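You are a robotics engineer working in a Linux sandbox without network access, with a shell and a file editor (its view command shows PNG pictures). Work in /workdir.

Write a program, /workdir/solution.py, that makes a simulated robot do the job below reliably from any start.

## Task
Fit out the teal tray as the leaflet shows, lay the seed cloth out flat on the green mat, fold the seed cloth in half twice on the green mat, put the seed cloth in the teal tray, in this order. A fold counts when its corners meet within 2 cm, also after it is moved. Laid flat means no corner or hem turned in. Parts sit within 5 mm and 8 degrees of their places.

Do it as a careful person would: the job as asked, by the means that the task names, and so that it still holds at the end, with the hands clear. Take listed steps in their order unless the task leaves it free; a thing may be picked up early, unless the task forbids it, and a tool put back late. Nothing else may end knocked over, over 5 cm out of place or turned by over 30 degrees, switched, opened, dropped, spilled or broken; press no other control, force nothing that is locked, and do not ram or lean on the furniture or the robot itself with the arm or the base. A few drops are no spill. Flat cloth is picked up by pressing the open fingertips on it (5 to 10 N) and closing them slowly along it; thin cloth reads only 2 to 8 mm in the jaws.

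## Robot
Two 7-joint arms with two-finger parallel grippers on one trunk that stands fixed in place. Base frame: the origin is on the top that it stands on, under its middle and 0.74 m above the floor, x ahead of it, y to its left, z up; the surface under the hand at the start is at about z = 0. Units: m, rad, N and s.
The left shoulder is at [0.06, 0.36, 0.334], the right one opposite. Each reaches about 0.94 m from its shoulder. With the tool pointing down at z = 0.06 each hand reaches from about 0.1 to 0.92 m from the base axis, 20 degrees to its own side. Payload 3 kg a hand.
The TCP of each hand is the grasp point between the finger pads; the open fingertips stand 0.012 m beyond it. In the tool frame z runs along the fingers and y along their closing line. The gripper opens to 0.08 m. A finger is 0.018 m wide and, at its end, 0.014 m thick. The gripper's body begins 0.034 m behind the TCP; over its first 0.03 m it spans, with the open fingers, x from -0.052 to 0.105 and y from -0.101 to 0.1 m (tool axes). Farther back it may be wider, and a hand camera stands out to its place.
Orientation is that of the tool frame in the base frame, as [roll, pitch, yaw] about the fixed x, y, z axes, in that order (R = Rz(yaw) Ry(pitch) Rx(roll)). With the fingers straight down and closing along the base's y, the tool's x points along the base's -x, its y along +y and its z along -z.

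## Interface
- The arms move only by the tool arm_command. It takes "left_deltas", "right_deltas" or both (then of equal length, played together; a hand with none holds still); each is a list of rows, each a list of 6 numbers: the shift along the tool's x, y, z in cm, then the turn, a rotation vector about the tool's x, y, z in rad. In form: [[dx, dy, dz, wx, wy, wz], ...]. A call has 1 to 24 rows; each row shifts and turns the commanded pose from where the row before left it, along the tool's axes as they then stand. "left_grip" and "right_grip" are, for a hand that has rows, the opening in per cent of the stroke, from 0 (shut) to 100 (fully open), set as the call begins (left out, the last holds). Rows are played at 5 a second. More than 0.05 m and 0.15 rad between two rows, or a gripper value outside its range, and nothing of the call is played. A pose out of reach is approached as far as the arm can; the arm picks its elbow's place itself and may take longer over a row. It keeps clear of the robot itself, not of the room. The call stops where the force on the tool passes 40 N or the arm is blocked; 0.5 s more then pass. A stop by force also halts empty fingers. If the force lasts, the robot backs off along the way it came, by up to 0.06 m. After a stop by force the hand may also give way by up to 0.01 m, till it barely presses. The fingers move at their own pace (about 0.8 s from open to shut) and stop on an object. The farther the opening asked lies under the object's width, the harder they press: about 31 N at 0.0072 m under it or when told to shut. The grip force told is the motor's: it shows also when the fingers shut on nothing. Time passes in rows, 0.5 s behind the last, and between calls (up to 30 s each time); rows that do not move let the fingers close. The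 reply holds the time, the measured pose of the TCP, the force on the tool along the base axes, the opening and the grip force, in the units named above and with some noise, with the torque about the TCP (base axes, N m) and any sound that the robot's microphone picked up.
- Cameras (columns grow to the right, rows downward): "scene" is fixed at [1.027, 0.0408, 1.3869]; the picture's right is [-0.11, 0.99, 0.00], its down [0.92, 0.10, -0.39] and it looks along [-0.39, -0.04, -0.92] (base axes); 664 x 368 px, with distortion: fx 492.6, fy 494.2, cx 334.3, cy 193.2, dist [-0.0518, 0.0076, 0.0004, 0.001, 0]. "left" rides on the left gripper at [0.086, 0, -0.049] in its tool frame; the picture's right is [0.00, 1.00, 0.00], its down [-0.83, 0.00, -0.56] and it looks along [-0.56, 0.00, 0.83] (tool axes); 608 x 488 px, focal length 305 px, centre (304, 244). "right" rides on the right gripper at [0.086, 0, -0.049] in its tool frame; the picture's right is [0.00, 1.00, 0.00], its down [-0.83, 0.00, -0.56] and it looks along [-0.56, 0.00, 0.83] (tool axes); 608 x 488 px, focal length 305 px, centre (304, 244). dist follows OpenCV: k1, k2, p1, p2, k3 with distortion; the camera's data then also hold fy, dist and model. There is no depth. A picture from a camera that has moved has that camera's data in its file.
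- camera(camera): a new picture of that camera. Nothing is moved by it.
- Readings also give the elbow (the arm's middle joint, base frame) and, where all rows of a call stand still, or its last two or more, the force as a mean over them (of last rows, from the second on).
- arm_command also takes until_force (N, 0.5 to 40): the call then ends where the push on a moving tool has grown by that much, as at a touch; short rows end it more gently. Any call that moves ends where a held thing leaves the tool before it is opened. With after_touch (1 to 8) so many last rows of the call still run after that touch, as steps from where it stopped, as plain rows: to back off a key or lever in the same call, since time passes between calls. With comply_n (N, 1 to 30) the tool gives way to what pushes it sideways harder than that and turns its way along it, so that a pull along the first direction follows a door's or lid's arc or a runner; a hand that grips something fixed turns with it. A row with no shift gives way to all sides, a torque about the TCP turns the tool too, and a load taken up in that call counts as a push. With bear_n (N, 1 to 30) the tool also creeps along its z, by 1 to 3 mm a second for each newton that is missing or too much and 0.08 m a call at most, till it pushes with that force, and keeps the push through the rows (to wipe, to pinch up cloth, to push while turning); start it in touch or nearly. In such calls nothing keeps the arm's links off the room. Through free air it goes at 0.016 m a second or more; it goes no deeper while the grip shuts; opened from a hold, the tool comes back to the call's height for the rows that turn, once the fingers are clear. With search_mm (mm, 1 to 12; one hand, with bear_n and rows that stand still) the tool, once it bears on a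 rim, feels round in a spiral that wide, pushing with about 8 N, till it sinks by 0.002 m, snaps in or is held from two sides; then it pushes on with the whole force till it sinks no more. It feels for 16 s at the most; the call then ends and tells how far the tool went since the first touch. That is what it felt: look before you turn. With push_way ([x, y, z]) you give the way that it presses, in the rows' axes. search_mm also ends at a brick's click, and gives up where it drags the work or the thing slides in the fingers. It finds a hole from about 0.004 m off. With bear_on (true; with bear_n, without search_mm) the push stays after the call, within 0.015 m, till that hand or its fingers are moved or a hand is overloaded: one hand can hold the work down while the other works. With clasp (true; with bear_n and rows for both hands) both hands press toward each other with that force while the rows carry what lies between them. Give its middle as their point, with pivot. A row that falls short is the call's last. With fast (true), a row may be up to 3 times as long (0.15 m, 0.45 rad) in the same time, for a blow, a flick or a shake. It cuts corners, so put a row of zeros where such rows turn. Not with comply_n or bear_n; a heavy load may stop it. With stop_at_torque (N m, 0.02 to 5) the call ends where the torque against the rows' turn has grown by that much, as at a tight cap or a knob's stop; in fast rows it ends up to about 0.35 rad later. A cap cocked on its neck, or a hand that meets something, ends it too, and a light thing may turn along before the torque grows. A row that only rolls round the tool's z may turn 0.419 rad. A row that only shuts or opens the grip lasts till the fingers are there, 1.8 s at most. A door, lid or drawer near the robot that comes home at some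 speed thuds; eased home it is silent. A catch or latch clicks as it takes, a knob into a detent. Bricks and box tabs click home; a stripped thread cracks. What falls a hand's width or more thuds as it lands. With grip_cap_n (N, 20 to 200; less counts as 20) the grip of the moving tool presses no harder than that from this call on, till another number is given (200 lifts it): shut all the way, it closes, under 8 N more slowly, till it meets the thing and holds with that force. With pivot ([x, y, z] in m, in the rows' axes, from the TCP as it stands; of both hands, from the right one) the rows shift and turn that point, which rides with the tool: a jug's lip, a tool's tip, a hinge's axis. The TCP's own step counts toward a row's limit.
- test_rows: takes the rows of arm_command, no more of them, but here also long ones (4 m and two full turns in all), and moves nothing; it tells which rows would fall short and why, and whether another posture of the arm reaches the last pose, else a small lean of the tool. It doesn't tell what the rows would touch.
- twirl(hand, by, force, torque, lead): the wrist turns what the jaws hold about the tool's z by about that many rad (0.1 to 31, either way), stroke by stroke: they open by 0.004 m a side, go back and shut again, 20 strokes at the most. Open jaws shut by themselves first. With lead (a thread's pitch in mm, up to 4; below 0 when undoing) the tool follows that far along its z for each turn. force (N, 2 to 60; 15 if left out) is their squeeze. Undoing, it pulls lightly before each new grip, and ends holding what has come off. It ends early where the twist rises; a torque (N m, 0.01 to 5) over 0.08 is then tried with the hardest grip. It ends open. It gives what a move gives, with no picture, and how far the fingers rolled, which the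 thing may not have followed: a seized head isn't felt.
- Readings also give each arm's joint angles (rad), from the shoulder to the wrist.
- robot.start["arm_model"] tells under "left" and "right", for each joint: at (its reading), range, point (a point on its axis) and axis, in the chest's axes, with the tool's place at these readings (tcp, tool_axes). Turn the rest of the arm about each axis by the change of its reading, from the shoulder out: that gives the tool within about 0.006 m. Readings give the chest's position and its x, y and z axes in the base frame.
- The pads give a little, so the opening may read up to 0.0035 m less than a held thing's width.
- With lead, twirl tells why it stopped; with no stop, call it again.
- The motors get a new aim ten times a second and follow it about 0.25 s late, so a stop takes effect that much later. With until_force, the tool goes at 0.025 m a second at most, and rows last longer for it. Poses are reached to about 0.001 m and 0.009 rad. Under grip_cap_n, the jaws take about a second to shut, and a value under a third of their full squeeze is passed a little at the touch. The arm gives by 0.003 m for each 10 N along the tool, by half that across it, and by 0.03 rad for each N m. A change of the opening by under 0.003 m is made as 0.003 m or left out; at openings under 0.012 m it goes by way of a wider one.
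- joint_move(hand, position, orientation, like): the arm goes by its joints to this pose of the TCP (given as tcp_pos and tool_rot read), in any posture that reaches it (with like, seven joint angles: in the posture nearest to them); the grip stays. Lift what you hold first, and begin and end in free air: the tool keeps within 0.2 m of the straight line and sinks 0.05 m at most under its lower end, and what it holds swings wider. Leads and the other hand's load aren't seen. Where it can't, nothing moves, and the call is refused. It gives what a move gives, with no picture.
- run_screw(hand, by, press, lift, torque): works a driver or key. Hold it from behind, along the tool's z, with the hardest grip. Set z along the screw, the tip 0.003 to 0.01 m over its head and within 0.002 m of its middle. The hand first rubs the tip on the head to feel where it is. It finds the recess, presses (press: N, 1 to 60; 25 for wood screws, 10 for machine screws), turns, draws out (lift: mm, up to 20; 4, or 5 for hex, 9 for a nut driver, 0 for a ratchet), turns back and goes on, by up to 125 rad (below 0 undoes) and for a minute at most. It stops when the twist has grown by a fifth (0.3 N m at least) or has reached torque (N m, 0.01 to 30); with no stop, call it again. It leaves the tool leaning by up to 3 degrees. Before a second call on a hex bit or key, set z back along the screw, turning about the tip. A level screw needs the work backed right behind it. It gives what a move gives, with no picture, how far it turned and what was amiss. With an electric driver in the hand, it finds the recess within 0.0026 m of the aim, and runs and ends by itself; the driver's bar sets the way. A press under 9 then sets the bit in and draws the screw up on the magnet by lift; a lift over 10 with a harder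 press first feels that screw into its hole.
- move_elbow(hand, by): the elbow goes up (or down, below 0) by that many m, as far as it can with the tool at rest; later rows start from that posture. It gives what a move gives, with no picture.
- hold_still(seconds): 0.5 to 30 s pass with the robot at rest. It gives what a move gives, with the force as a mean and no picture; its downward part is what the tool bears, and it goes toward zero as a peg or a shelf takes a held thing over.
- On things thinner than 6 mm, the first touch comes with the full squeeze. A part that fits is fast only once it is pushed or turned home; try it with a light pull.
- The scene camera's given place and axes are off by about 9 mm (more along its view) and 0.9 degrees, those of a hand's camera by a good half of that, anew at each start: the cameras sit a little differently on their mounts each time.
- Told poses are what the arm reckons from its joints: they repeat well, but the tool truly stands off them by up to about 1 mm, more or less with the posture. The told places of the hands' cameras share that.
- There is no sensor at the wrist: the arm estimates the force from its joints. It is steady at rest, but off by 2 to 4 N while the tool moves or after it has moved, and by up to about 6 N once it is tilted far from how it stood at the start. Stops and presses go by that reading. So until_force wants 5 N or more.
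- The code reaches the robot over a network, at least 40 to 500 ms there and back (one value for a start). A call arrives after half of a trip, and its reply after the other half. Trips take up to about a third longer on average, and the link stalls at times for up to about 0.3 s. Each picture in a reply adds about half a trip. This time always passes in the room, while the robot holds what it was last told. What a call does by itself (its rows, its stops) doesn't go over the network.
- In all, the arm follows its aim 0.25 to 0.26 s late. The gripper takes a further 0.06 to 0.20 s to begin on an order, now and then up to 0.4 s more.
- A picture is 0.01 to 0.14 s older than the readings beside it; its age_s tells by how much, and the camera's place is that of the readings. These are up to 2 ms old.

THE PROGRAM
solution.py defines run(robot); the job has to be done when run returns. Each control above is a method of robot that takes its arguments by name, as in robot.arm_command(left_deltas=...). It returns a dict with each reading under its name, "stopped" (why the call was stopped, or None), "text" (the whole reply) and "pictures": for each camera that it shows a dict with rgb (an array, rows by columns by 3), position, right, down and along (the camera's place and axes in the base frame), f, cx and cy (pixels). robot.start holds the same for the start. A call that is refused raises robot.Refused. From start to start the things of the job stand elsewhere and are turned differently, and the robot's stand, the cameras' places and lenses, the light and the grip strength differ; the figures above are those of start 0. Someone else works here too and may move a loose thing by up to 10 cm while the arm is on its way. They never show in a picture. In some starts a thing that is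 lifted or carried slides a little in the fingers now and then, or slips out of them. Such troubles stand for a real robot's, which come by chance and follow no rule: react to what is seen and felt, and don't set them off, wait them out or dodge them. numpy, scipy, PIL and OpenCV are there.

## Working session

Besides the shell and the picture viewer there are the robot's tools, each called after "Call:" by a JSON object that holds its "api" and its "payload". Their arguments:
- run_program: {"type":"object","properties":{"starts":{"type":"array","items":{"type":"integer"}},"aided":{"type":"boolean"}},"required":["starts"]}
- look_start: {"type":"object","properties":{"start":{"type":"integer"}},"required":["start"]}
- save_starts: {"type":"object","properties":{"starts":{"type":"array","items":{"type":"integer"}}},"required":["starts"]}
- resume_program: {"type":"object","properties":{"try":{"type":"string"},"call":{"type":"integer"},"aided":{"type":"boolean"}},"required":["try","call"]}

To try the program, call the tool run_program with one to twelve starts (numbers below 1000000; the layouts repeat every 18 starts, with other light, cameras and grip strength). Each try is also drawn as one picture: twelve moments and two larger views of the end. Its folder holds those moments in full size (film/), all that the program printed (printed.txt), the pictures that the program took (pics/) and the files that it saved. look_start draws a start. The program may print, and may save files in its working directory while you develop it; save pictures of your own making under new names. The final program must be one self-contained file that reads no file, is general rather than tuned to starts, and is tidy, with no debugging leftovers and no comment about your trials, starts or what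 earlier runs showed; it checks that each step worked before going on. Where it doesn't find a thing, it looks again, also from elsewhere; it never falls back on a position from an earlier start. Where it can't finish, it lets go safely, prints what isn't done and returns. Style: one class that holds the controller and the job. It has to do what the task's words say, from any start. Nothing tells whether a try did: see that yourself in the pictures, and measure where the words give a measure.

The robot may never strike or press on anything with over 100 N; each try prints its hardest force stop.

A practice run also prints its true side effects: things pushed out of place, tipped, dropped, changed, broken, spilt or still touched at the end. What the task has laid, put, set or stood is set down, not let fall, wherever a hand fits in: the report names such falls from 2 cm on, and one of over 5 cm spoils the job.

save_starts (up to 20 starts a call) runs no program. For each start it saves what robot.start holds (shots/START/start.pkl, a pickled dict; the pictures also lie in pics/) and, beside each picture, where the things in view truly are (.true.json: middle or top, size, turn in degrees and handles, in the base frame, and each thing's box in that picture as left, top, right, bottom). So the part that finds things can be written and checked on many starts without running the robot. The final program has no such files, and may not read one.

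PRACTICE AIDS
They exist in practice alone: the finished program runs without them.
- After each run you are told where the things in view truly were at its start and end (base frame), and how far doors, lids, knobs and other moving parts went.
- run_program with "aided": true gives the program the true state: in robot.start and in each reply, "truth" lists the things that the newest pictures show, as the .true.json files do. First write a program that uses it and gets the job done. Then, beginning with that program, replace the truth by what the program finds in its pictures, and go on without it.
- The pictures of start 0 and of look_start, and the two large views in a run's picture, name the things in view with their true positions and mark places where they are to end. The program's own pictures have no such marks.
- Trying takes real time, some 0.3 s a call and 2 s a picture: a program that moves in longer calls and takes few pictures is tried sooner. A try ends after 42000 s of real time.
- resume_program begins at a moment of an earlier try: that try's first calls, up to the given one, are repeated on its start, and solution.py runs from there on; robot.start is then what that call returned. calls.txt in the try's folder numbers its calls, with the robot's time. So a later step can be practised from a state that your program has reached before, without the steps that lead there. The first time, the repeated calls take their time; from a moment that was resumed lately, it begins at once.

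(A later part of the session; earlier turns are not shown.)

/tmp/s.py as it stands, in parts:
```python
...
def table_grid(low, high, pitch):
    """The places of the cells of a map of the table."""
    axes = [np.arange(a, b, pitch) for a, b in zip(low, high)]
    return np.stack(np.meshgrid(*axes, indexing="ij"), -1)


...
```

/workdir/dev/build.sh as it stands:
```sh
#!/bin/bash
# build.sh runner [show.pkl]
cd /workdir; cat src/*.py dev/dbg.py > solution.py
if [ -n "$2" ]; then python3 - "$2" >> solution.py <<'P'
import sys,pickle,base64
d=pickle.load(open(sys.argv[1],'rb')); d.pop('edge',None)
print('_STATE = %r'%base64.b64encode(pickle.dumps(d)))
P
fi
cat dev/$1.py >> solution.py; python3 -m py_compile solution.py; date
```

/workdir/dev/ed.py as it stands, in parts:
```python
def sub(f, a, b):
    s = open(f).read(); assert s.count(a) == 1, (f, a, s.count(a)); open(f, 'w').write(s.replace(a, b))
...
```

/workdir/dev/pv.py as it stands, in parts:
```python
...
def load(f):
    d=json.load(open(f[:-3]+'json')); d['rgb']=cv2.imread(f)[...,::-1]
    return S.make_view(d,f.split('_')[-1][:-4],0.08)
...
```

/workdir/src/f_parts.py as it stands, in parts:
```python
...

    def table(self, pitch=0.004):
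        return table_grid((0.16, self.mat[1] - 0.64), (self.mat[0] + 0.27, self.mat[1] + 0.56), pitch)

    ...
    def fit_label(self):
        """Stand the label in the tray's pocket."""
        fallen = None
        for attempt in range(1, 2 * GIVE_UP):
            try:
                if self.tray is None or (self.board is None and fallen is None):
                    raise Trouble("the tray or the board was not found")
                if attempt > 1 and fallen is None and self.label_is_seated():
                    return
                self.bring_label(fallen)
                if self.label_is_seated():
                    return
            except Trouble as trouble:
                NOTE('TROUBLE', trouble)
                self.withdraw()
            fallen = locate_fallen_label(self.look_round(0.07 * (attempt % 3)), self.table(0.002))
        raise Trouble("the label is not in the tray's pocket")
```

```bash
cd /workdir && cat src/b_vision.py src/c_parts_vision.py; cat dev/ed.py dev/r_drop.py; cat /tmp/t.py
```

```text
# ---------------------------------------------------------------- pictures

def make_view(picture, hand, opening):
    """A pinhole view: the picture, and its camera's place and axes as the robot tells them."""
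    rgb = np.asarray(picture["rgb"], np.float32)
    f, cx, cy = picture["f"], picture["cx"], picture["cy"]
    if picture.get("dist") is not None:
        lens = np.array([[f, 0, cx], [0, picture.get("fy", f), cy], [0, 0, 1.0]])
        ideal = np.array([[f, 0, cx], [0, f, cy], [0, 0, 1.0]])
        rgb = cv2.undistort(rgb, lens, np.asarray(picture["dist"], float), None, ideal)
    axes = Rotation.from_matrix(np.column_stack([picture[k] for k in ("right", "down", "along")]))
    return SimpleNamespace(hand=hand, opening=opening, rgb=rgb, place=np.asarray(picture["position"], float),
                           axes=axes.as_matrix(), f=f, centre=np.array([cx, cy], float))


def remounted(view, offset):
    """The view with its camera shifted and turned in its own axes."""
    return SimpleNamespace(**{**vars(view), "place": view.place + view.axes @ offset[:3],
                              "axes": view.axes @ Rotation.from_rotvec(offset[3:]).as_matrix()})


def seen_from_hand(view, p):
    """The view in the upright axes of a hand at a pose."""
    axes = tool_axes(p) @ FLIP
    return SimpleNamespace(**{**vars(view), "place": (view.place - p[:3]) @ axes, "axes": axes.T @ view.axes})


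def project(view, points):
    local = (np.asarray(points, float) - view.place) @ view.axes
    return view.centre + view.f * local[..., :2] / np.maximum(local[..., 2:], 1e-4)


def on_plane(view, pixels, z=0.0):
    """Where the rays of some pixels meet a level plane."""
    rays = at((np.asarray(pixels, float) - view.centre) / view.f, 1.0) @ view.axes.T
    return view.place + rays * (z - view.place[2]) / np.minimum(rays[..., 2:], -1e-3)


def sample(image, pixels, fill=0.0):
    pixels = np.clip(pixels, -1e4, 1e4).astype(np.float32)
    return cv2.remap(image, pixels[..., 0], pixels[..., 1], cv2.INTER_LINEAR,
                     borderMode=cv2.BORDER_CONSTANT, borderValue=(fill,) * 4)


def chroma(rgb, blur=1.0):
    """log(G/R) and log(G/B): colour without brightness."""
    logs = np.log(cv2.GaussianBlur(rgb, (0, 0), blur) + 4.0)
    return logs[..., 1] - logs[..., 0], logs[..., 1] - logs[..., 2]


def mat_mask(rgb):
    red, blue = chroma(rgb, 1.5)
    return (red > 0.1) & (red + blue > 0.25) & (red - blue < 0.46)


def finger_mask(view):
    """The part of a hand's picture where its own fingers can be."""
    v, u = np.indices(view.rgb.shape[:2])
    below = (v - view.centre[1]) / view.f
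    rise = ramp(below, 0.3, 0.8)
    aside = np.abs(u - view.centre[0]) / view.f * (0.095 - 0.045 * rise) - view.opening / 2
    return (below > 0.22) & (aside > -0.017) & (aside < 0.022 + 0.008 * rise)


def table_grid(low, high, pitch):
    """The places of the cells of a map of the table."""
    axes = [np.arange(a, b, pitch) for a, b in zip(low, high)]
    return np.stack(np.meshgrid(*axes, indexing="ij"), -1)


def contour_of(mask, grid):
    """The outline of a map's largest patch, in metres, or None."""
    found = cv2.findContours(mask.astype(np.uint8), cv2.RETR_EXTERNAL, cv2.CHAIN_APPROX_NONE)[0]
    if not found:
        return None
    cells = max(found, key=cv2.contourArea)[:, 0]
    return grid[cells[:, 1], cells[:, 0]]


def area_of(polygon):
    return 0.5 * float(cross(polygon, np.roll(polygon, -1, 0)).sum())


def find_edges(view, image, points, tangents, outward, reach, least):
    """Look across a model's edges for the steepest outward fall of an image (NaN is unseen).

    Returns the pixels found, the edges' normals in the picture, which points found one and which are in view.
    """
    pixels = project(view, points)
    along = unit(project(view, points + 1e-3 * tangents) - pixels)
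    normals = along[:, ::-1] * [1, -1]
    normals *= np.sign(((project(view, points + 1e-3 * outward) - pixels) * normals).sum(1))[:, None]
    steps = np.arange(-reach - 2, reach + 2.01, 0.5)
    line = pixels[:, None] + steps[:, None] * normals[:, None]
    profile = np.mean([sample(image, line + k * along[:, None], np.nan) for k in (-2, -1, 0, 1, 2)], 0)
    seen = np.isfinite(profile).all(1)
    profile = cv2.GaussianBlur(np.nan_to_num(profile), (7, 1), 1.2, borderType=cv2.BORDER_REPLICATE)
    fall = profile[:, :-6] - profile[:, 6:]
    best = fall[:, 1:-1].argmax(1) + 1
    before, peak, after = (fall[np.arange(len(best)), best + k] for k in (-1, 0, 1))
    shift = np.clip(0.5 * (before - after) / np.minimum(before - 2 * peak + after, -1e-9), -1, 1)
    found = seen & (peak > least) & (peak >= np.maximum(before, after))
    return pixels + (steps[best + 3] + 0.5 * shift)[:, None] * normals, normals, found, seen


def fit_edges(model, params, guess, slack, images, reach, least):
    """One round of fitting a model's edges to pictures, looking so many pixels to either side.

    model(params) lists (view, points, tangents, outward) for each image; slack is how far each
    parameter may well be from the guess. Returns the parameters and the share of edge that fits.
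    """
    hits = [find_edges(view, image, *edges, reach, least) for (view, *edges), image in zip(model(params), images)]

    def misses(trial):
        return np.concatenate([((project(view, points) - pixels) * normals).sum(1)[found]
                               for (view, points, *_), (pixels, normals, found, _) in zip(model(trial), hits)])

    params = least_squares(lambda trial: np.append(misses(trial), (trial - guess) / slack), params,
                           x_scale=slack, loss="cauchy", f_scale=max(0.5, reach / 4), max_nfev=25).x
    return params, np.sum(np.abs(misses(params)) < 1.2) / max(20, sum(seen.sum() for *_, seen in hits))


def hide_fingers(view, image):
    return np.where(finger_mask(view), np.nan, image).astype(np.float32)


# ---------------------------------------------------------------- the mat and the cameras' mounts

def locate_mat(views):
    """The mat's middle, turn and size, roughly, or None."""
    grid = table_grid((0.15, -0.6), (0.9, 0.6), 0.003)
    green = np.any([sample(mat_mask(v.rgb).astype(np.float32), project(v, at(grid, 0.0))) > 0.5 for v in views], 0)
    edge = contour_of(cv2.morphologyEx(green.astype(np.uint8), cv2.MORPH_OPEN, np.ones((7, 7))), grid)
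    if edge is None or abs(area_of(edge)) < 0.06:
        return None
    centre, size, degrees = cv2.minAreaRect(edge.astype(np.float32))
    return np.array([*centre, wrap(np.radians(degrees), np.pi / 2), np.mean(size)])


def calibrate(views, mat):
    """Find the mat and how each hand's camera truly sits, from views of the mat's edges."""
    gains = {}
    for hand in HANDS:
        green = np.vstack([v.rgb[mat_mask(v.rgb)] for v in views if v.hand == hand])
        logs = np.log(np.median(green, 0) + 4.0)
        red, blue = logs[1] - logs[[0, 2]] - MAT_CHROMA
        gains[hand] = np.exp([red, 0.0, blue]).astype(np.float32)
    images = []
    for view in views:
        rgb = view.rgb * gains[view.hand]
        red, blue = chroma(rgb)
        greenness = (rgb[..., 1] - 0.5 * (rgb[..., 0] + rgb[..., 2])) / np.median(rgb[mat_mask(rgb)][:, 1])
        other = cv2.dilate(((red > 0.5) | (red < -0.13)).astype(np.uint8), np.ones((3, 3))) > 0
        images.append(hide_fingers(view, np.where(other, np.nan, greenness)))

    def model(params):
        edges = outline(rectangle(params[12:14], params[14], params[15], params[16]), 40, 0.01)
        mounts = dict(zip(HANDS, params[:12].reshape(2, 6)))
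        return [(remounted(view, mounts[view.hand]), *edges) for view in views]

    params = guess = np.array([0.0] * 12 + [*mat, mat[3]])
    for reach in (16, 8, 3, 2):
        params, share = fit_edges(model, params, guess, ([0.006] * 3 + [0.012] * 3) * 2 + [0.05] * 5, images, reach, 0.05)
    mounts = dict(zip(HANDS, params[:12].reshape(2, 6)))
    return gains, mounts, np.append(params[12:15], params[15:].mean()), share


# ---------------------------------------------------------------- the tray and its parts
# A thing's place is [x, y, z, yaw, pitch, roll] of its middle; a label's is that of its plate.

FIXED = 1e-5


def tealness(view):
    red, blue = chroma(view.rgb, 0.8)
    return hide_fingers(view, ramp(red - blue, 0.15, 0.6))


def yellowness(view):
    red, blue = chroma(view.rgb, 0.8)
    return hide_fingers(view, np.clip(blue, 0.15, 0.6) * ramp(red, 0.1, 0.02))


def brownness(view):
    red, blue = chroma(view.rgb, 0.8)
    return hide_fingers(view, ramp(blue - red, 0.2, 0.36))


def whiteness(view):
    logs = np.log(cv2.GaussianBlur(view.rgb, (0, 0), 0.7) + 4)
    return cv2.morphologyEx(2 * logs.min(-1) - logs.max(-1), cv2.MORPH_CLOSE, np.ones((9, 9)))


def mean_map(views, images, grid, z):
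    """What the views show, on average, on a level plane."""
    maps = np.array([sample(image, project(view, at(grid, z)), np.nan) for view, image in zip(views, images)])
    return (np.nansum(maps, 0) / np.maximum(np.isfinite(maps).sum(0), 1)).astype(np.float32)


def covered(cells, yaw, size, pitch):
    return ramp(size[:2] / 2 - np.abs(cells @ turned(yaw)[:2, :2]), -pitch / 2, pitch / 2).prod(-1).astype(np.float32)


def find_box(maps, grid, size, degrees):
    """The rectangle that holds most in one of some level maps ({z: map}): its mean there, and its place."""
    pitch = grid[1, 0, 0] - grid[0, 0, 0]
    reach = np.ceil(np.hypot(*size[:2]) / 2 / pitch) * pitch
    cells = table_grid((-reach, -reach), (reach + pitch / 2,) * 2, pitch)
    found = []
    for yaw in np.radians(np.arange(-degrees, degrees, 3)):
        kernel = covered(cells, yaw, size, pitch)
        for z, level in maps.items():
            scores = cv2.filter2D(level, -1, kernel / kernel.sum(), borderType=cv2.BORDER_CONSTANT)
            found.append((scores.max(), pose(grid.reshape(-1, 2)[scores.argmax()], z, yaw)))
    return max(found, key=lambda option: option[0])


def box_edges(eye, size, inset=0.003, middle=(0.0, 0.0, 0.0), tops_only=False):
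    """Points, tangents and outward ways along the edges that make a box's outline, in its thing's axes."""
    parts = [np.zeros((3, 0, 3))]
    for i, a, b in product(range(3), (-1, 1), (-1, 1)):
        along, first, second = np.roll(np.eye(3), -i, 0) * [[1], [a], [b]]
        shows = [(eye - middle) @ normal > size @ np.abs(normal) / 2 for normal in (first, second)]
        if shows[0] != shows[1] and size[i] > 2 * inset and (not tops_only or (first + second)[2] > 0):
            steps = np.linspace(-1, 1, int(np.clip(size[i] / 0.004, 6, 30)))[:, None] * (size[i] / 2 - inset)
            parts.append(np.broadcast_arrays(middle + steps * along + (first + second) * size / 2, along, first + second))
    return np.concatenate(parts, 1)


def fit_thing(edges_from, views, images, guess, slack, reaches, least):
    """The place at which a thing's outline fits the pictures, and the share of it that fits."""
    place = guess = np.array(guess, float)
    for reach in reaches:
        edges = [edges_from((view.place - place[:3]) @ turned(*place[3:])) for view in views]

        def model(trial):
            axes = turned(*trial[3:]).T
            return [(view, points @ axes + trial[:3], *(ways @ axes)) for view, (points, *ways) in zip(views, edges)]

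        place, share = fit_edges(model, place, guess, slack, images, reach, least)
    return place, share


def fit_tray(views, guess):
    return fit_thing(lambda eye: box_edges(eye, TRAY, 0.02, tops_only=True), views, [tealness(view) for view in views],
                     guess, [0.01, 0.01, FIXED, 0.05, FIXED, FIXED], (14, 6, 3, 2), 0.15)


def fit_lath(views, images, guess, slack, reaches=(10, 5, 3, 2), size=LATH):
    return fit_thing(lambda eye: box_edges(eye, size), views, images, guess, slack, reaches, 0.05)


def label_edges(eye, sunk):
    """The outline of the label, of whose pointed stake so much is out of sight."""
    edges = np.concatenate([box_edges(eye, PLATE), box_edges(eye, STAKE, 0.002, (0.0, 0.0, STAKE[2] / 2 - PLATE_HEIGHT))], 1)
    aside, up = np.abs(edges[0, :, 1]), edges[0, :, 2] + PLATE_HEIGHT
    joint = (np.abs(up - STAKE[2]) < 0.001) & (aside < STAKE[1] / 2 + 0.001)
    edges[0, up < 0.001, 1] *= 0.3
    return edges[:, ~joint & (np.abs(up - 0.004) > 0.003) & (up > sunk - 0.001)]


def fit_label(view, guess, slack, sunk):
    return fit_thing(lambda eye: label_edges(eye, sunk), [view], [whiteness(view)], guess, slack, (14, 7, 4, 2), 0.15)


def fit_fallen_label(views, images, guess, slack):
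    """Fit a label that lies on one face; its own x then points from the stake to the plate."""
    lying = turned(0.0, np.pi / 2)
    return fit_thing(lambda eye: label_edges(eye @ lying, 0.0) @ lying.T, views, images, guess, slack, (8, 4, 2), 0.06)


def locate_tray(views, grid):
    """The tray's place, or None. Laths and cloth may lie in it, and count neither for nor against it."""
    votes = [np.where((yellowness(view) > 0.3) | pale_mask(view.rgb, 240), np.nan, 2 * ramp(tealness(view), 0.2, 0.5) - 1)
             for view in views]
    score, guess = find_box({TRAY[2] / 2: mean_map(views, votes, grid, 0.025)}, grid, TRAY, 45)
    place, share = fit_tray(views, guess)
    return place if score > -0.45 and share > 0.4 else None


def locate_pocket(view, tray):
    """The middle of the pocket's dark slot, or None if it is not about where the tray has it."""
    cells = table_grid((-0.0065, -0.0125), (0.0065, 0.0125), 0.00025)
    spots = tray[:2] + (POCKET + cells) @ turned(tray[3])[:2, :2].T
    green = sample(np.ascontiguousarray(view.rgb[..., 1]), project(view, at(spots, POCKET_THROAT)))
    light = cv2.blur(green, (57, 11))[5:-5, 28:-28]
    if light.min() > 0.6 * np.median(green):
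        return None
    return spots[5:-5, 28:-28].reshape(-1, 2)[light.argmin()]


def locate_board(views, grid):
    """The place of the board that the parts come on, or None."""
    images = [brownness(view) for view in views]
    score, guess = find_box({BOARD[2] / 2: mean_map(views, images, grid, BOARD[2])}, grid, BOARD, 90)
    place, _ = fit_thing(lambda eye: box_edges(eye, BOARD, 0.01), views, images, guess,
                         [0.005, 0.005, FIXED, 0.03, FIXED, FIXED], (8, 3), 0.2)
    return place if score > 0.5 else None


def locate_laths(views, grid, allowed, seats):
    """The places of up to four laths, the clearest first; seats are places where they may well be."""
    images = [yellowness(view) for view in views]
    maps = {z: allowed * mean_map(views, [ramp(image, 0.3, 0.45) for image in images], grid, z) for z in (0.008, 0.022, 0.036)}
    laths = []
    for _ in range(4):
        score, guess = find_box(maps, grid, LATH, 90)
        if score < 0.22:
            break
        fits = [fit_lath(views, images, seat, [0.003, 0.003, 0.002, 0.02, 0.02, 0.1], (5, 3, 2))
                for seat in seats if np.linalg.norm((seat - guess)[:2]) < 0.02]
        if not fits or fits[0][1] < 0.5:
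            fits += [fit_lath(views, images, [*guess[:5], roll], [0.01, 0.01, 0.008, 0.05, 0.06, 0.3])
                     for roll in (0.0, -0.7, 0.7, np.pi / 2)]
        place, share = max(fits, key=lambda fit: fit[1] - 0.06 * abs(np.sin(fit[0][5])))
        if share > 0.3:
            place[2] = max(place[2] + 0.001, np.abs(turned(*place[3:])[2, 1:]) @ LATH[1:] / 2)
            laths.append(np.append(place[:5], wrap(place[5], np.pi)))
        left = 1 - covered(grid - guess[:2], guess[3], LATH + 0.022, 0.004)
        maps = {z: level * left for z, level in maps.items()}
    return laths


def edge_ways(level, least):
    """Which way a map grows brighter in each cell; as long for a faint edge as for a strong one."""
    slopes = np.nan_to_num(np.gradient(level))
    return (slopes / np.maximum(np.hypot(*slopes), least)).astype(np.float32)


def locate_fallen_label(views, grid):
    """The place of a label that lies on the table or on one of its things, found by its outline, or None."""
    pitch = grid[1, 0, 0] - grid[0, 0, 0]
    cells = table_grid((-0.072, -0.072), (0.072 + pitch / 2,) * 2, pitch)
    images = [hide_fingers(view, whiteness(view)) for view in views]
    maps = {}
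    for z in (0.002, 0.006, 0.01, 0.014, 0.018, 0.024, 0.03):
        levels = [sample(image, project(view, at(grid, z)), np.nan) for view, image in zip(views, images)]
        maps[z] = sum(edge_ways(level, 0.05) for level in levels) / np.maximum(np.isfinite(levels).sum(0, np.float32), 2)
    found = []
    for yaw in np.radians(np.arange(-180, 180, 5)):
        shape = (covered(cells, yaw, PLATE[::-1], pitch)
                 + covered(cells + (PLATE_HEIGHT - STAKE[2] / 2) * way(yaw), yaw, STAKE[::-1], pitch))
        kernels = np.array(np.gradient(shape)) / np.hypot(*np.gradient(shape)).sum()
        for z, ways in maps.items():
            scores = sum(cv2.filter2D(level, -1, kernel, borderType=cv2.BORDER_CONSTANT) for level, kernel in zip(ways, kernels))
            found.append((scores.max(), pose(grid.reshape(-1, 2)[scores.argmax()], z, yaw)))
    guesses = []
    for _, guess in sorted(found, key=lambda option: -option[0]):
        if all(np.linalg.norm((guess - other)[:2]) > 0.02 or abs(wrap(guess[3] - other[3])) > 0.5 for other in guesses):
            guesses.append(guess)
    fits = [fit_fallen_label(views, images, [*guess[:4], *tilts], [0.005, 0.005, 0.005, 0.1, 0.15, 0.1])
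            for guess in guesses[:5] for tilts in ((0.0, 0.0), (0.4, 0.0), (-0.4, 0.0), (0.0, 0.4), (0.0, -0.4))]
    place, share = max(fits, key=lambda fit: fit[1] - 0.1 * np.abs(fit[0][4:]).sum())
    NOTE('   fallen', np.round(np.reshape([f[1] for f in fits], (-1, 5)).max(1), 2), np.round(place * 1000).tolist())
    return place if share > 0.55 else None


def lath_ends(lath):
    return lath[:3] + np.outer([-1, 1], turned(*lath[3:])[:, 0]) * LATH[0] / 2


def slot_of(lath, tray):
    """The slot that a lath sits in, or None."""
    ends = (lath_ends(lath) - at(tray, TRAY_FLOOR + LATH[2] / 2)) @ turned(tray[3])
    slot = min(SLOTS, key=lambda across: abs(across - ends[:, 1].mean()))
    seated = np.abs(ends[:, 1] - slot).max() < 0.004 and abs(ends[:, 0].mean()) < 0.008 and ends[:, 2].max() < 0.009
    return slot if seated and abs(lath[5]) < 0.5 else None


def sub(f, a, b):
    s = open(f).read(); assert s.count(a) == 1, (f, a, s.count(a)); open(f, 'w').write(s.replace(a, b))
def between(f, a, b, new):
    s = open(f).read(); assert s.count(a) == 1, (f, a, s.count(a)); i = s.index(a); j = len(s) if b is None else s.index(b, i + 1)
    open(f, 'w').write(s[:i] + new + s[j:])
A, B, C, D, E, F, G = ['/workdir/src/' + n + '.py' for n in ('a_head', 'b_vision', 'c_parts_vision', 'd_cloth_vision', 'e_class', 'f_parts', 'g_cloth')]
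DBG = '/workdir/dev/dbg.py'
H = '/workdir/src/h_job.py'

_sl = SproutingTrayJob.seat_label
_D = [0]
def seat_label(self, hand, held):
    _D[0] += 1
    if _D[0] > 1: return _sl(self, hand, held)
    rng = np.random.default_rng(int(1e6 * abs(self.tray[0])) % 100000)
    k = rng.choice([0, 0, 0, 0, 0, 0.02, 0.85]); z = rng.uniform(0.14, 0.17)
    a = self.aim[hand]; b = pose((0.5, self.tray[1]), 0.17, a[3], -0.2)
    p = pose(a[:2] + rng.normal(0, 0.006, 2), z, *a[3:]) if k == 0 else pose((0.46, a[1]), 0.17, *a[3:]) * (1 - k) + k * b
    self.move({hand: [pose(a, p[2], *a[3:]), p]}); self.stay([hand], 3, opening=STROKE); NOTE('DROPPED', k, z)
    raise Slip('test')
SproutingTrayJob.seat_label = seat_label
def run(robot):
    job = SproutingTrayJob(robot); job.survey(); job.look_round()
    try: job.fit_label(); NOTE('LABEL OK')
    except Trouble as t: print(t)
    job.withdraw()
import sys,time; sys.path.insert(0,'/workdir/dev')
from pv import *
for run in ('111_start37','111_start41','111_start48','110_start41','110_start43'):
    j=job(run); ps=pics(run)
    for sel in (ps[6:12],ps[14:20],ps[-6:]):
        t=time.time(); print(run,end=''); S.locate_fallen_label([j.corrected(load(f)) for f in sel],j.table(0.002))
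print(time.time()-t)
```

```bash
cd /workdir && cat dev/t_m.py dev/t_sp.py; python3 dev/t_m.py 108; python3 dev/t_sp.py 108
```

```text
import glob, re, sys, numpy as np
for f in sorted(glob.glob('runs/%s_start*/log.txt' % sys.argv[1])):
    half = None; w = ''
    for l in open(f):
        if 'lifted' in l: w = re.findall(r'w([\d.]+)', l)
        if 'CN pinched' in l: pin = np.array(eval(l.split()[2])); wp = w
        if 'CN FOLDED' in l or 'CN HALF' in l:
            c = np.array(eval(l.split()[2]))
            if np.ptp(c[:, 1]) > 200: half = c; continue
            o = np.argsort(c[:, 2], kind='stable'); m = c.mean(0)
            print(f.split('/')[1], wp, 'anti', np.round((c[o] - m) @ [0.707, 0.707, 0]), 'diag', np.round((c[o] - m) @ [0.707, -0.707, 0]), 'z', c[o, 2], 'end', ''.join('RL'[int(y > half[:, 1].mean())] for y in half[o, 1]), 'drawn in', np.abs(pin - half)[o, 1])
import sys,glob,re,json,numpy as np
for d in sorted(glob.glob('runs/%s_*'%sys.argv[1]),key=lambda s:int(s.split('start')[1])):
    out=[]
    for l in open(d+'/log.txt'):
        m=re.match(r'   CN (\w+) (\S+) pairs (\d+) (\d+) all (\d+) (\S+)',l)
        if m and int(m[5])<100 and m[1] in('FOLDED','taken','near','stowed','END'):
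            c=np.array(json.loads(m[2])); h=np.linalg.norm((c[:,None]-c)[...,:2],axis=-1).max()
            out.append('%s %s/%.0f'%(m[1][:3],m[5],h)+(' z%s top%.0f'%(sorted(c[:,2].tolist()),1000*float(m[6])) if m[1] in('FOLDED','END') else ''))
            if m[1]=='END': print(d.split('start')[1],*out); out=[]
        if 'in tray' in l and len(sys.argv)>2: print(l.rstrip())
108_start18 ['3.8', '6.1'] anti [-5.  5.  3. -2.] diag [-0.  0.  4. -4.] z [ 1  1  6 12] end RRLL drawn in [33 31 46 49]
108_start18 ['3.5', '6.4'] anti [-12.   0.   7.   5.] diag [-8.  2.  1.  4.] z [ 1  6  8 10] end RRLL drawn in [46 45 38 39]
108_start19 ['3.4', '5.4'] anti [-2.  0.  1.  1.] diag [-3.  4.  1. -1.] z [ 1  3  4 17] end RRLL drawn in [34 31 35 35]
108_start19 ['3.6', '3.8'] anti [-21.  21.  32. -33.] diag [ 4. -5. -4.  5.] z [ 2  2 11 11] end LRRL drawn in [35 11 12 35]
108_start21 ['3.3', '4.8'] anti [-6.  4. -3.  6.] diag [-5.  2.  2.  2.] z [1 2 3 3] end RRLL drawn in [47 40 33 33]
108_start21 ['3.6', '4.2'] anti [-5.  1.  7. -2.] diag [-2.  5. -1. -2.] z [1 3 3 5] end RLRL drawn in [51 54 48 52]
108_start22 ['5.4', '3.9'] anti [-6.  7.  3. -5.] diag [-1.  4.  4. -7.] z [1 5 5 7] end RLRL drawn in [32 40 30 48]
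108_start22 ['6.9', '4.2'] anti [-3.  4.  3. -4.] diag [-4.  1.  4. -2.] z [3 4 5 7] end RRLL drawn in [32 31 32 32]
108_start23 ['4.1', '4.7'] anti [-4.  5.  5. -7.] diag [-0.  4.  4. -7.] z [ 1  8 10 12] end RRLL drawn in [37 32 43 46]
108_start23 ['4.0', '4.6'] anti [ 4. -5.  4. -3.] diag [ 2. -4.  1.  2.] z [ 5  5  7 14] end RRLL drawn in [39 44 32 33]
108_start24 ['3.5', '5.3'] anti [-5.  2.  3.  0.] diag [-2.  0.  2. -0.] z [1 3 5 6] end RRLL drawn in [48 46 50 51]
108_start24 ['3.2', '4.6'] anti [ 3. -5.  3. -2.] diag [ 1. -4.  1.  1.] z [ 1  1  3 13] end RRLL drawn in [33 33 32 32]
108_start25 ['5.6', '4.0'] anti [-3.  3.  2. -2.] diag [-3. -0.  3. -0.] z [1 3 5 7] end RRLL drawn in [32 32 35 36]
108_start25 ['3.0', '5.6'] anti [-4.  1.  3. -1.] diag [-5.  2.  2.  2.] z [1 5 6 9] end RRLL drawn in [39 35 36 36]
108_start27 ['4.1', '5.2'] anti [-3.  3.  3. -2.] diag [-3.  1.  2.  0.] z [4 6 8 9] end RRLL drawn in [31 31 34 34]
108_start27 ['4.1', '5.6'] anti [-4.  5.  4. -5.] diag [-4.  2.  4. -2.] z [ 1  6  8 17] end RRLL drawn in [30 30 40 40]
108_start28 ['3.6', '4.0'] anti [-4.  2.  3. -2.] diag [-6.  3.  1.  3.] z [1 3 5 7] end RRLL drawn in [32 32 33 34]
108_start28 ['6.8', '4.0'] anti [-4.  3.  3. -2.] diag [-4.  0.  3.  1.] z [ 1  6 10 17] end RRLL drawn in [30 32 28 28]
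108_start29 ['3.4', '6.5'] anti [-4.  0.  3.  1.] diag [-3.  2.  2. -1.] z [1 7 8 9] end RRLL drawn in [31 31 34 34]
108_start29 ['3.4', '4.6'] anti [-6. -4.  7.  3.] diag [-1. -0.  2. -1.] z [ 1  1 14 20] end RRLL drawn in [31 31 37 38]
18 FOL 14/10 z[1, 1, 6, 12] top15 tak 13/11 nea 13/12 sto 16/14 END 16/14 z[17, 18, 23, 26] top43
18 FOL 23/21 z[1, 6, 8, 10] top23 tak 23/22 nea 24/22 sto 23/22 END 22/21 z[17, 22, 24, 25] top36
19 FOL 16/7 z[1, 3, 4, 17] top17 tak 13/7 nea 13/6 sto 17/10 END 16/9 z[17, 20, 21, 32] top39
21 FOL 14/14 z[1, 2, 3, 3] top16 tak 14/14 nea 14/14 sto 12/12 END 12/12 z[17, 18, 20, 20] top39
21 FOL 12/12 z[1, 3, 3, 5] top18 tak 13/13 nea 12/12 sto 29/28 END 28/28 z[17, 22, 22, 24] top48
22 FOL 16/16 z[1, 5, 5, 7] top16 tak 18/18 nea 18/18 sto 17/17 END 17/17 z[17, 21, 21, 23] top49
22 FOL 10/10 z[3, 4, 5, 7] top14 tak 10/9 nea 9/9 sto 11/11 END 11/11 z[18, 19, 20, 23] top55
23 FOL 17/16 z[1, 8, 10, 12] top18 tak 17/16 nea 17/16 sto 16/16 END 16/16 z[17, 24, 26, 27] top50
23 FOL 11/11 z[5, 5, 7, 14] top15 tak 13/13 nea 13/13 sto 12/9 END 12/9 z[23, 23, 26, 31] top39
24 FOL 10/9 z[1, 3, 5, 6] top12 tak 9/8 nea 10/9 sto 12/10 END 12/10 z[17, 21, 22, 23] top46
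24 FOL 13/9 z[1, 1, 3, 13] top14 tak 9/9 nea 9/9 sto 11/9 END 11/9 z[17, 17, 19, 27] top38
25 FOL 9/8 z[1, 3, 5, 7] top15 tak 8/7 nea 8/7 sto 16/16 END 16/16 z[17, 19, 20, 22] top52
25 FOL 11/10 z[1, 5, 6, 9] top15 tak 11/10 nea 12/11 sto 12/11 END 13/11 z[17, 21, 23, 25] top38
27 FOL 9/8 z[4, 6, 8, 9] top14 tak 9/9 nea 9/9 sto 18/18 END 18/18 z[21, 23, 24, 27] top46
27 FOL 16/12 z[1, 6, 8, 17] top17 tak 16/12 nea 15/12 sto 20/20 END 19/19 z[20, 21, 22, 32] top49
28 FOL 11/11 z[1, 3, 5, 7] top15 tak 12/12 nea 11/11 sto 10/9 END 10/9 z[17, 19, 21, 23] top41
28 FOL 17/10 z[1, 6, 10, 17] top19 tak 18/10 nea 19/11 sto 19/7 END 18/7 z[15, 21, 24, 33] top40
29 FOL 11/9 z[1, 7, 8, 9] top14 tak 12/10 nea 11/10 sto 11/9 END 12/9 z[17, 24, 25, 25] top43
29 FOL 21/13 z[1, 1, 14, 20] top20 tak 19/13 nea 19/13 sto 24/14 END 24/14 z[17, 19, 32, 37] top49
```

```bash
cd /workdir && python3 - <<'P'
import sys; sys.path.insert(0,'dev')
from ed import *
sub(F,'''    def table(self, pitch=0.004):
        return table_grid((0.16, self.mat[1] - 0.64), (self.mat[0] + 0.27, self.mat[1] + 0.56), pitch)''','''    def table(self, pitch=0.004, ahead=0.27):
        return table_grid((0.16, self.mat[1] - 0.64), (self.mat[0] + ahead, self.mat[1] + 0.56), pitch)''')
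sub(F,"self.table(0.002))","self.table(0.002, 0.18))")
P
sed -i 's/j.table(0.002)/j.table(0.002,0.18)/' /tmp/t.py; cat dev/pv.py; dev/build.sh r_all; python3 /tmp/t.py; grep -h "hover label\|fallen\|TROUBLE" runs/111_start37/log.txt; grep -i "label" runs/111_start37/*.txt | head -5 | cut -c1-300
```

```text
import sys,glob,json,numpy as np,cv2
sys.path.insert(0,'/workdir')
import solution as S
S.NOTE=print
def load(f):
    d=json.load(open(f[:-3]+'json')); d['rgb']=cv2.imread(f)[...,::-1]
    return S.make_view(d,f.split('_')[-1][:-4],0.08)
def pics(run): return [f for f in sorted(glob.glob('/workdir/runs/%s/pics/*.png'%run),key=lambda f:int(f.split('/')[-1].split('_')[0])) if not f.split('/')[-1].startswith('000')]
def job(run):
    vs=[load(f) for f in pics(run)[:6]]
    j=S.SproutingTrayJob.__new__(S.SproutingTrayJob)
    j.gains,j.mounts,j.mat,_=S.calibrate(vs,S.locate_mat(vs[:2])); return j
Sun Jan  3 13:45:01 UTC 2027
111_start37   fallen [0.3  0.28 0.34 0.32 0.27] [369.0, -247.0, 12.0, -3157.0, -66.0, -142.0]
111_start37   fallen [0.34 0.35 0.85 0.27 0.29] [339.0, -276.0, 9.0, -3160.0, 415.0, 4.0]
111_start37   fallen [0.34 0.35 0.85 0.31 0.35] [339.0, -276.0, 9.0, -3162.0, 417.0, 5.0]
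111_start41   fallen [0.3  0.23 0.27 0.21 0.28] [476.0, -518.0, 6.0, -161.0, 27.0, 60.0]
111_start41   fallen [0.32 0.26 0.84 0.29 0.26] [293.0, -363.0, 8.0, -3226.0, 373.0, 3.0]
111_start41   fallen [0.37 0.27 0.85 0.22 0.33] [292.0, -363.0, 8.0, -3230.0, 374.0, -1.0]
111_start48   fallen [0.21 0.34 0.45 0.46 0.28] [304.0, -32.0, 8.0, -1973.0, 239.0, -5.0]
111_start48   fallen [0.82 0.43 0.2  0.34 0.45] [314.0, -394.0, 3.0, -3132.0, 133.0, -1.0]
111_start48   fallen [0.89 0.2  0.42 0.62 0.31] [314.0, -394.0, 4.0, -3132.0, 123.0, -0.0]
110_start41   fallen [0.27 0.24 0.27 0.35 0.24] [347.0, -339.0, 14.0, 2955.0, 469.0, -99.0]
110_start41   fallen [0.81 0.33 0.26 0.27 0.22] [286.0, -351.0, 3.0, 2921.0, 163.0, 3.0]
110_start41   fallen [0.87 0.34 0.25 0.26 0.55] [381.0, -346.0, 22.0, 2966.0, -163.0, 381.0]
110_start43   fallen [0.45 0.45 0.27 0.28 0.31] [379.0, -326.0, 45.0, 1606.0, 133.0, 49.0]
110_start43   fallen [0.93 0.38 0.35 0.37 0.34] [306.0, -370.0, 4.0, -3101.0, 110.0, -5.0]
110_start43   fallen [0.81 0.37 0.41 0.41 0.44] [265.0, -336.0, 3.0, -3120.0, 25.0, -2.0]
12.755424976348877
TROUBLE test
   fallen 0.5 0.35 [714.0, -192.0, 2.0, 0.0, 0.0, 0.0] [714.0, -192.0, 1.0, 2.0, -10.0, 9.0]
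TROUBLE the label was not found
   fallen 0.54 0.37 [714.0, 202.0, 2.0, 0.0, 0.0, 0.0] [715.0, 202.0, 0.0, 2.0, 10.0, -6.0]
TROUBLE the label was not found
   fallen 0.45 0.28 [602.0, -416.0, 6.0, 0.0, 0.0, 0.0] [601.0, -414.0, 9.0, 95.0, -170.0, 561.0]
TROUBLE the label was not found
   fallen 0.49 0.33 [714.0, -192.0, 2.0, 0.0, 0.0, 0.0] [715.0, -192.0, 1.0, 6.0, -8.0, 24.0]
TROUBLE the label was not found
   fallen 0.54 0.36 [714.0, 200.0, 2.0, 0.0, 0.0, 0.0] [715.0, 202.0, 1.0, -0.0, 8.0, -15.0]
TROUBLE the label was not found
   fallen 0.46 0.22 [602.0, -416.0, 6.0, 0.0, 0.0, 0.0] [603.0, -416.0, 5.0, 3.0, 153.0, -14.0]
TROUBLE the label was not found
   fallen 0.5 0.33 [714.0, -192.0, 2.0, 0.0, 0.0, 0.0] [714.0, -192.0, 1.0, 3.0, -13.0, 16.0]
runs/111_start37/log.txt:   label [ 391.  -279.8   74.     2.6    0.     0. ] 0.77 [([0.391, -0.28, 0.049], 90.0, 2)]
runs/111_start37/log.txt:   label [ 391.1 -278.9   74.     4.     0.    -0. ] 0.75 [([0.391, -0.28, 0.049], 90.0, 2)]
runs/111_start37/log.txt:   label by left
runs/111_start37/log.txt:   label [418.9 338.   78.  -88.    0.   -0. ] 0.25 [([0.361, -0.275, 0.018], 88.0, 115)]
runs/111_start37/log.txt:   label [417.4 343.4  78.  -89.4   0.    0. ] 0.21 [([0.361, -0.275, 0.018], 88.0, 115)]
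```

```bash
cd /workdir && cat dev/mont.py; for s in 18 19 21 22 23 24 25 27 28 29; do grep -h "^show.* end" runs/108_start$s/log.txt | awk -v s=$s '{printf "runs/108_start%s/show_%02d.png ", s, $2}'; done > /tmp/l.txt; cat /tmp/l.txt; python3 - <<'P'
import cv2,numpy as np,pickle
ims=[]
for f in open('/tmp/l.txt').read().split():
    im=cv2.imread(f); d=pickle.load(open(f[:-3]+'pkl','rb'))
    lo=d['mat'][:2]-[0.23,0.0]; c=((d['tray'][:2]-lo)*1000).astype(int)
    M=cv2.getRotationMatrix2D((float(c[1]),float(c[0])),-np.degrees(d['tray'][3]),1.15); M[:,2]+=[150-c[1],150-c[0]]
    o=cv2.warpAffine(im,M,(300,300)); cv2.putText(o,f.split('start')[1][:2],(3,20),0,0.7,(0,0,255),2); ims.append(o)
ims+= [ims[0]*0]*(-len(ims)%5)
cv2.imwrite('v/a.png',np.vstack([np.hstack(ims[i:i+5]) for i in range(0,len(ims),5)]))
P
```

```text
import sys,cv2,numpy as np
out=sys.argv[1]; cols=int(sys.argv[2]); sc=float(sys.argv[3])
ims=[]
for f in sys.argv[4:]:
    i=cv2.imread(f)
    i=cv2.resize(i,None,fx=sc,fy=sc,interpolation=cv2.INTER_CUBIC if sc>1 else cv2.INTER_AREA)
    cv2.putText(i,'/'.join(f.split('/')[-3:]).replace('/pics','').replace('.png',''),(3,14),0,0.5,(0,0,255),1)
    ims.append(i)
H=max(i.shape[0] for i in ims);W=max(i.shape[1] for i in ims)
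rows=(len(ims)+cols-1)//cols
M=np.zeros((rows*H,cols*W,3),np.uint8)
for k,i in enumerate(ims): M[k//cols*H:k//cols*H+i.shape[0],k%cols*W:k%cols*W+i.shape[1]]=i
cv2.imwrite(out,M)
runs/108_start18/show_09.png runs/108_start18/show_18.png runs/108_start19/show_10.png runs/108_start21/show_08.png runs/108_start21/show_18.png runs/108_start22/show_08.png runs/108_start22/show_27.png runs/108_start23/show_09.png runs/108_start23/show_22.png runs/108_start24/show_11.png runs/108_start24/show_25.png runs/108_start25/show_09.png runs/108_start25/show_21.png runs/108_start27/show_15.png runs/108_start27/show_30.png runs/108_start28/show_16.png runs/108_start28/show_33.png runs/108_start29/show_10.png runs/108_start29/show_24.png 
```

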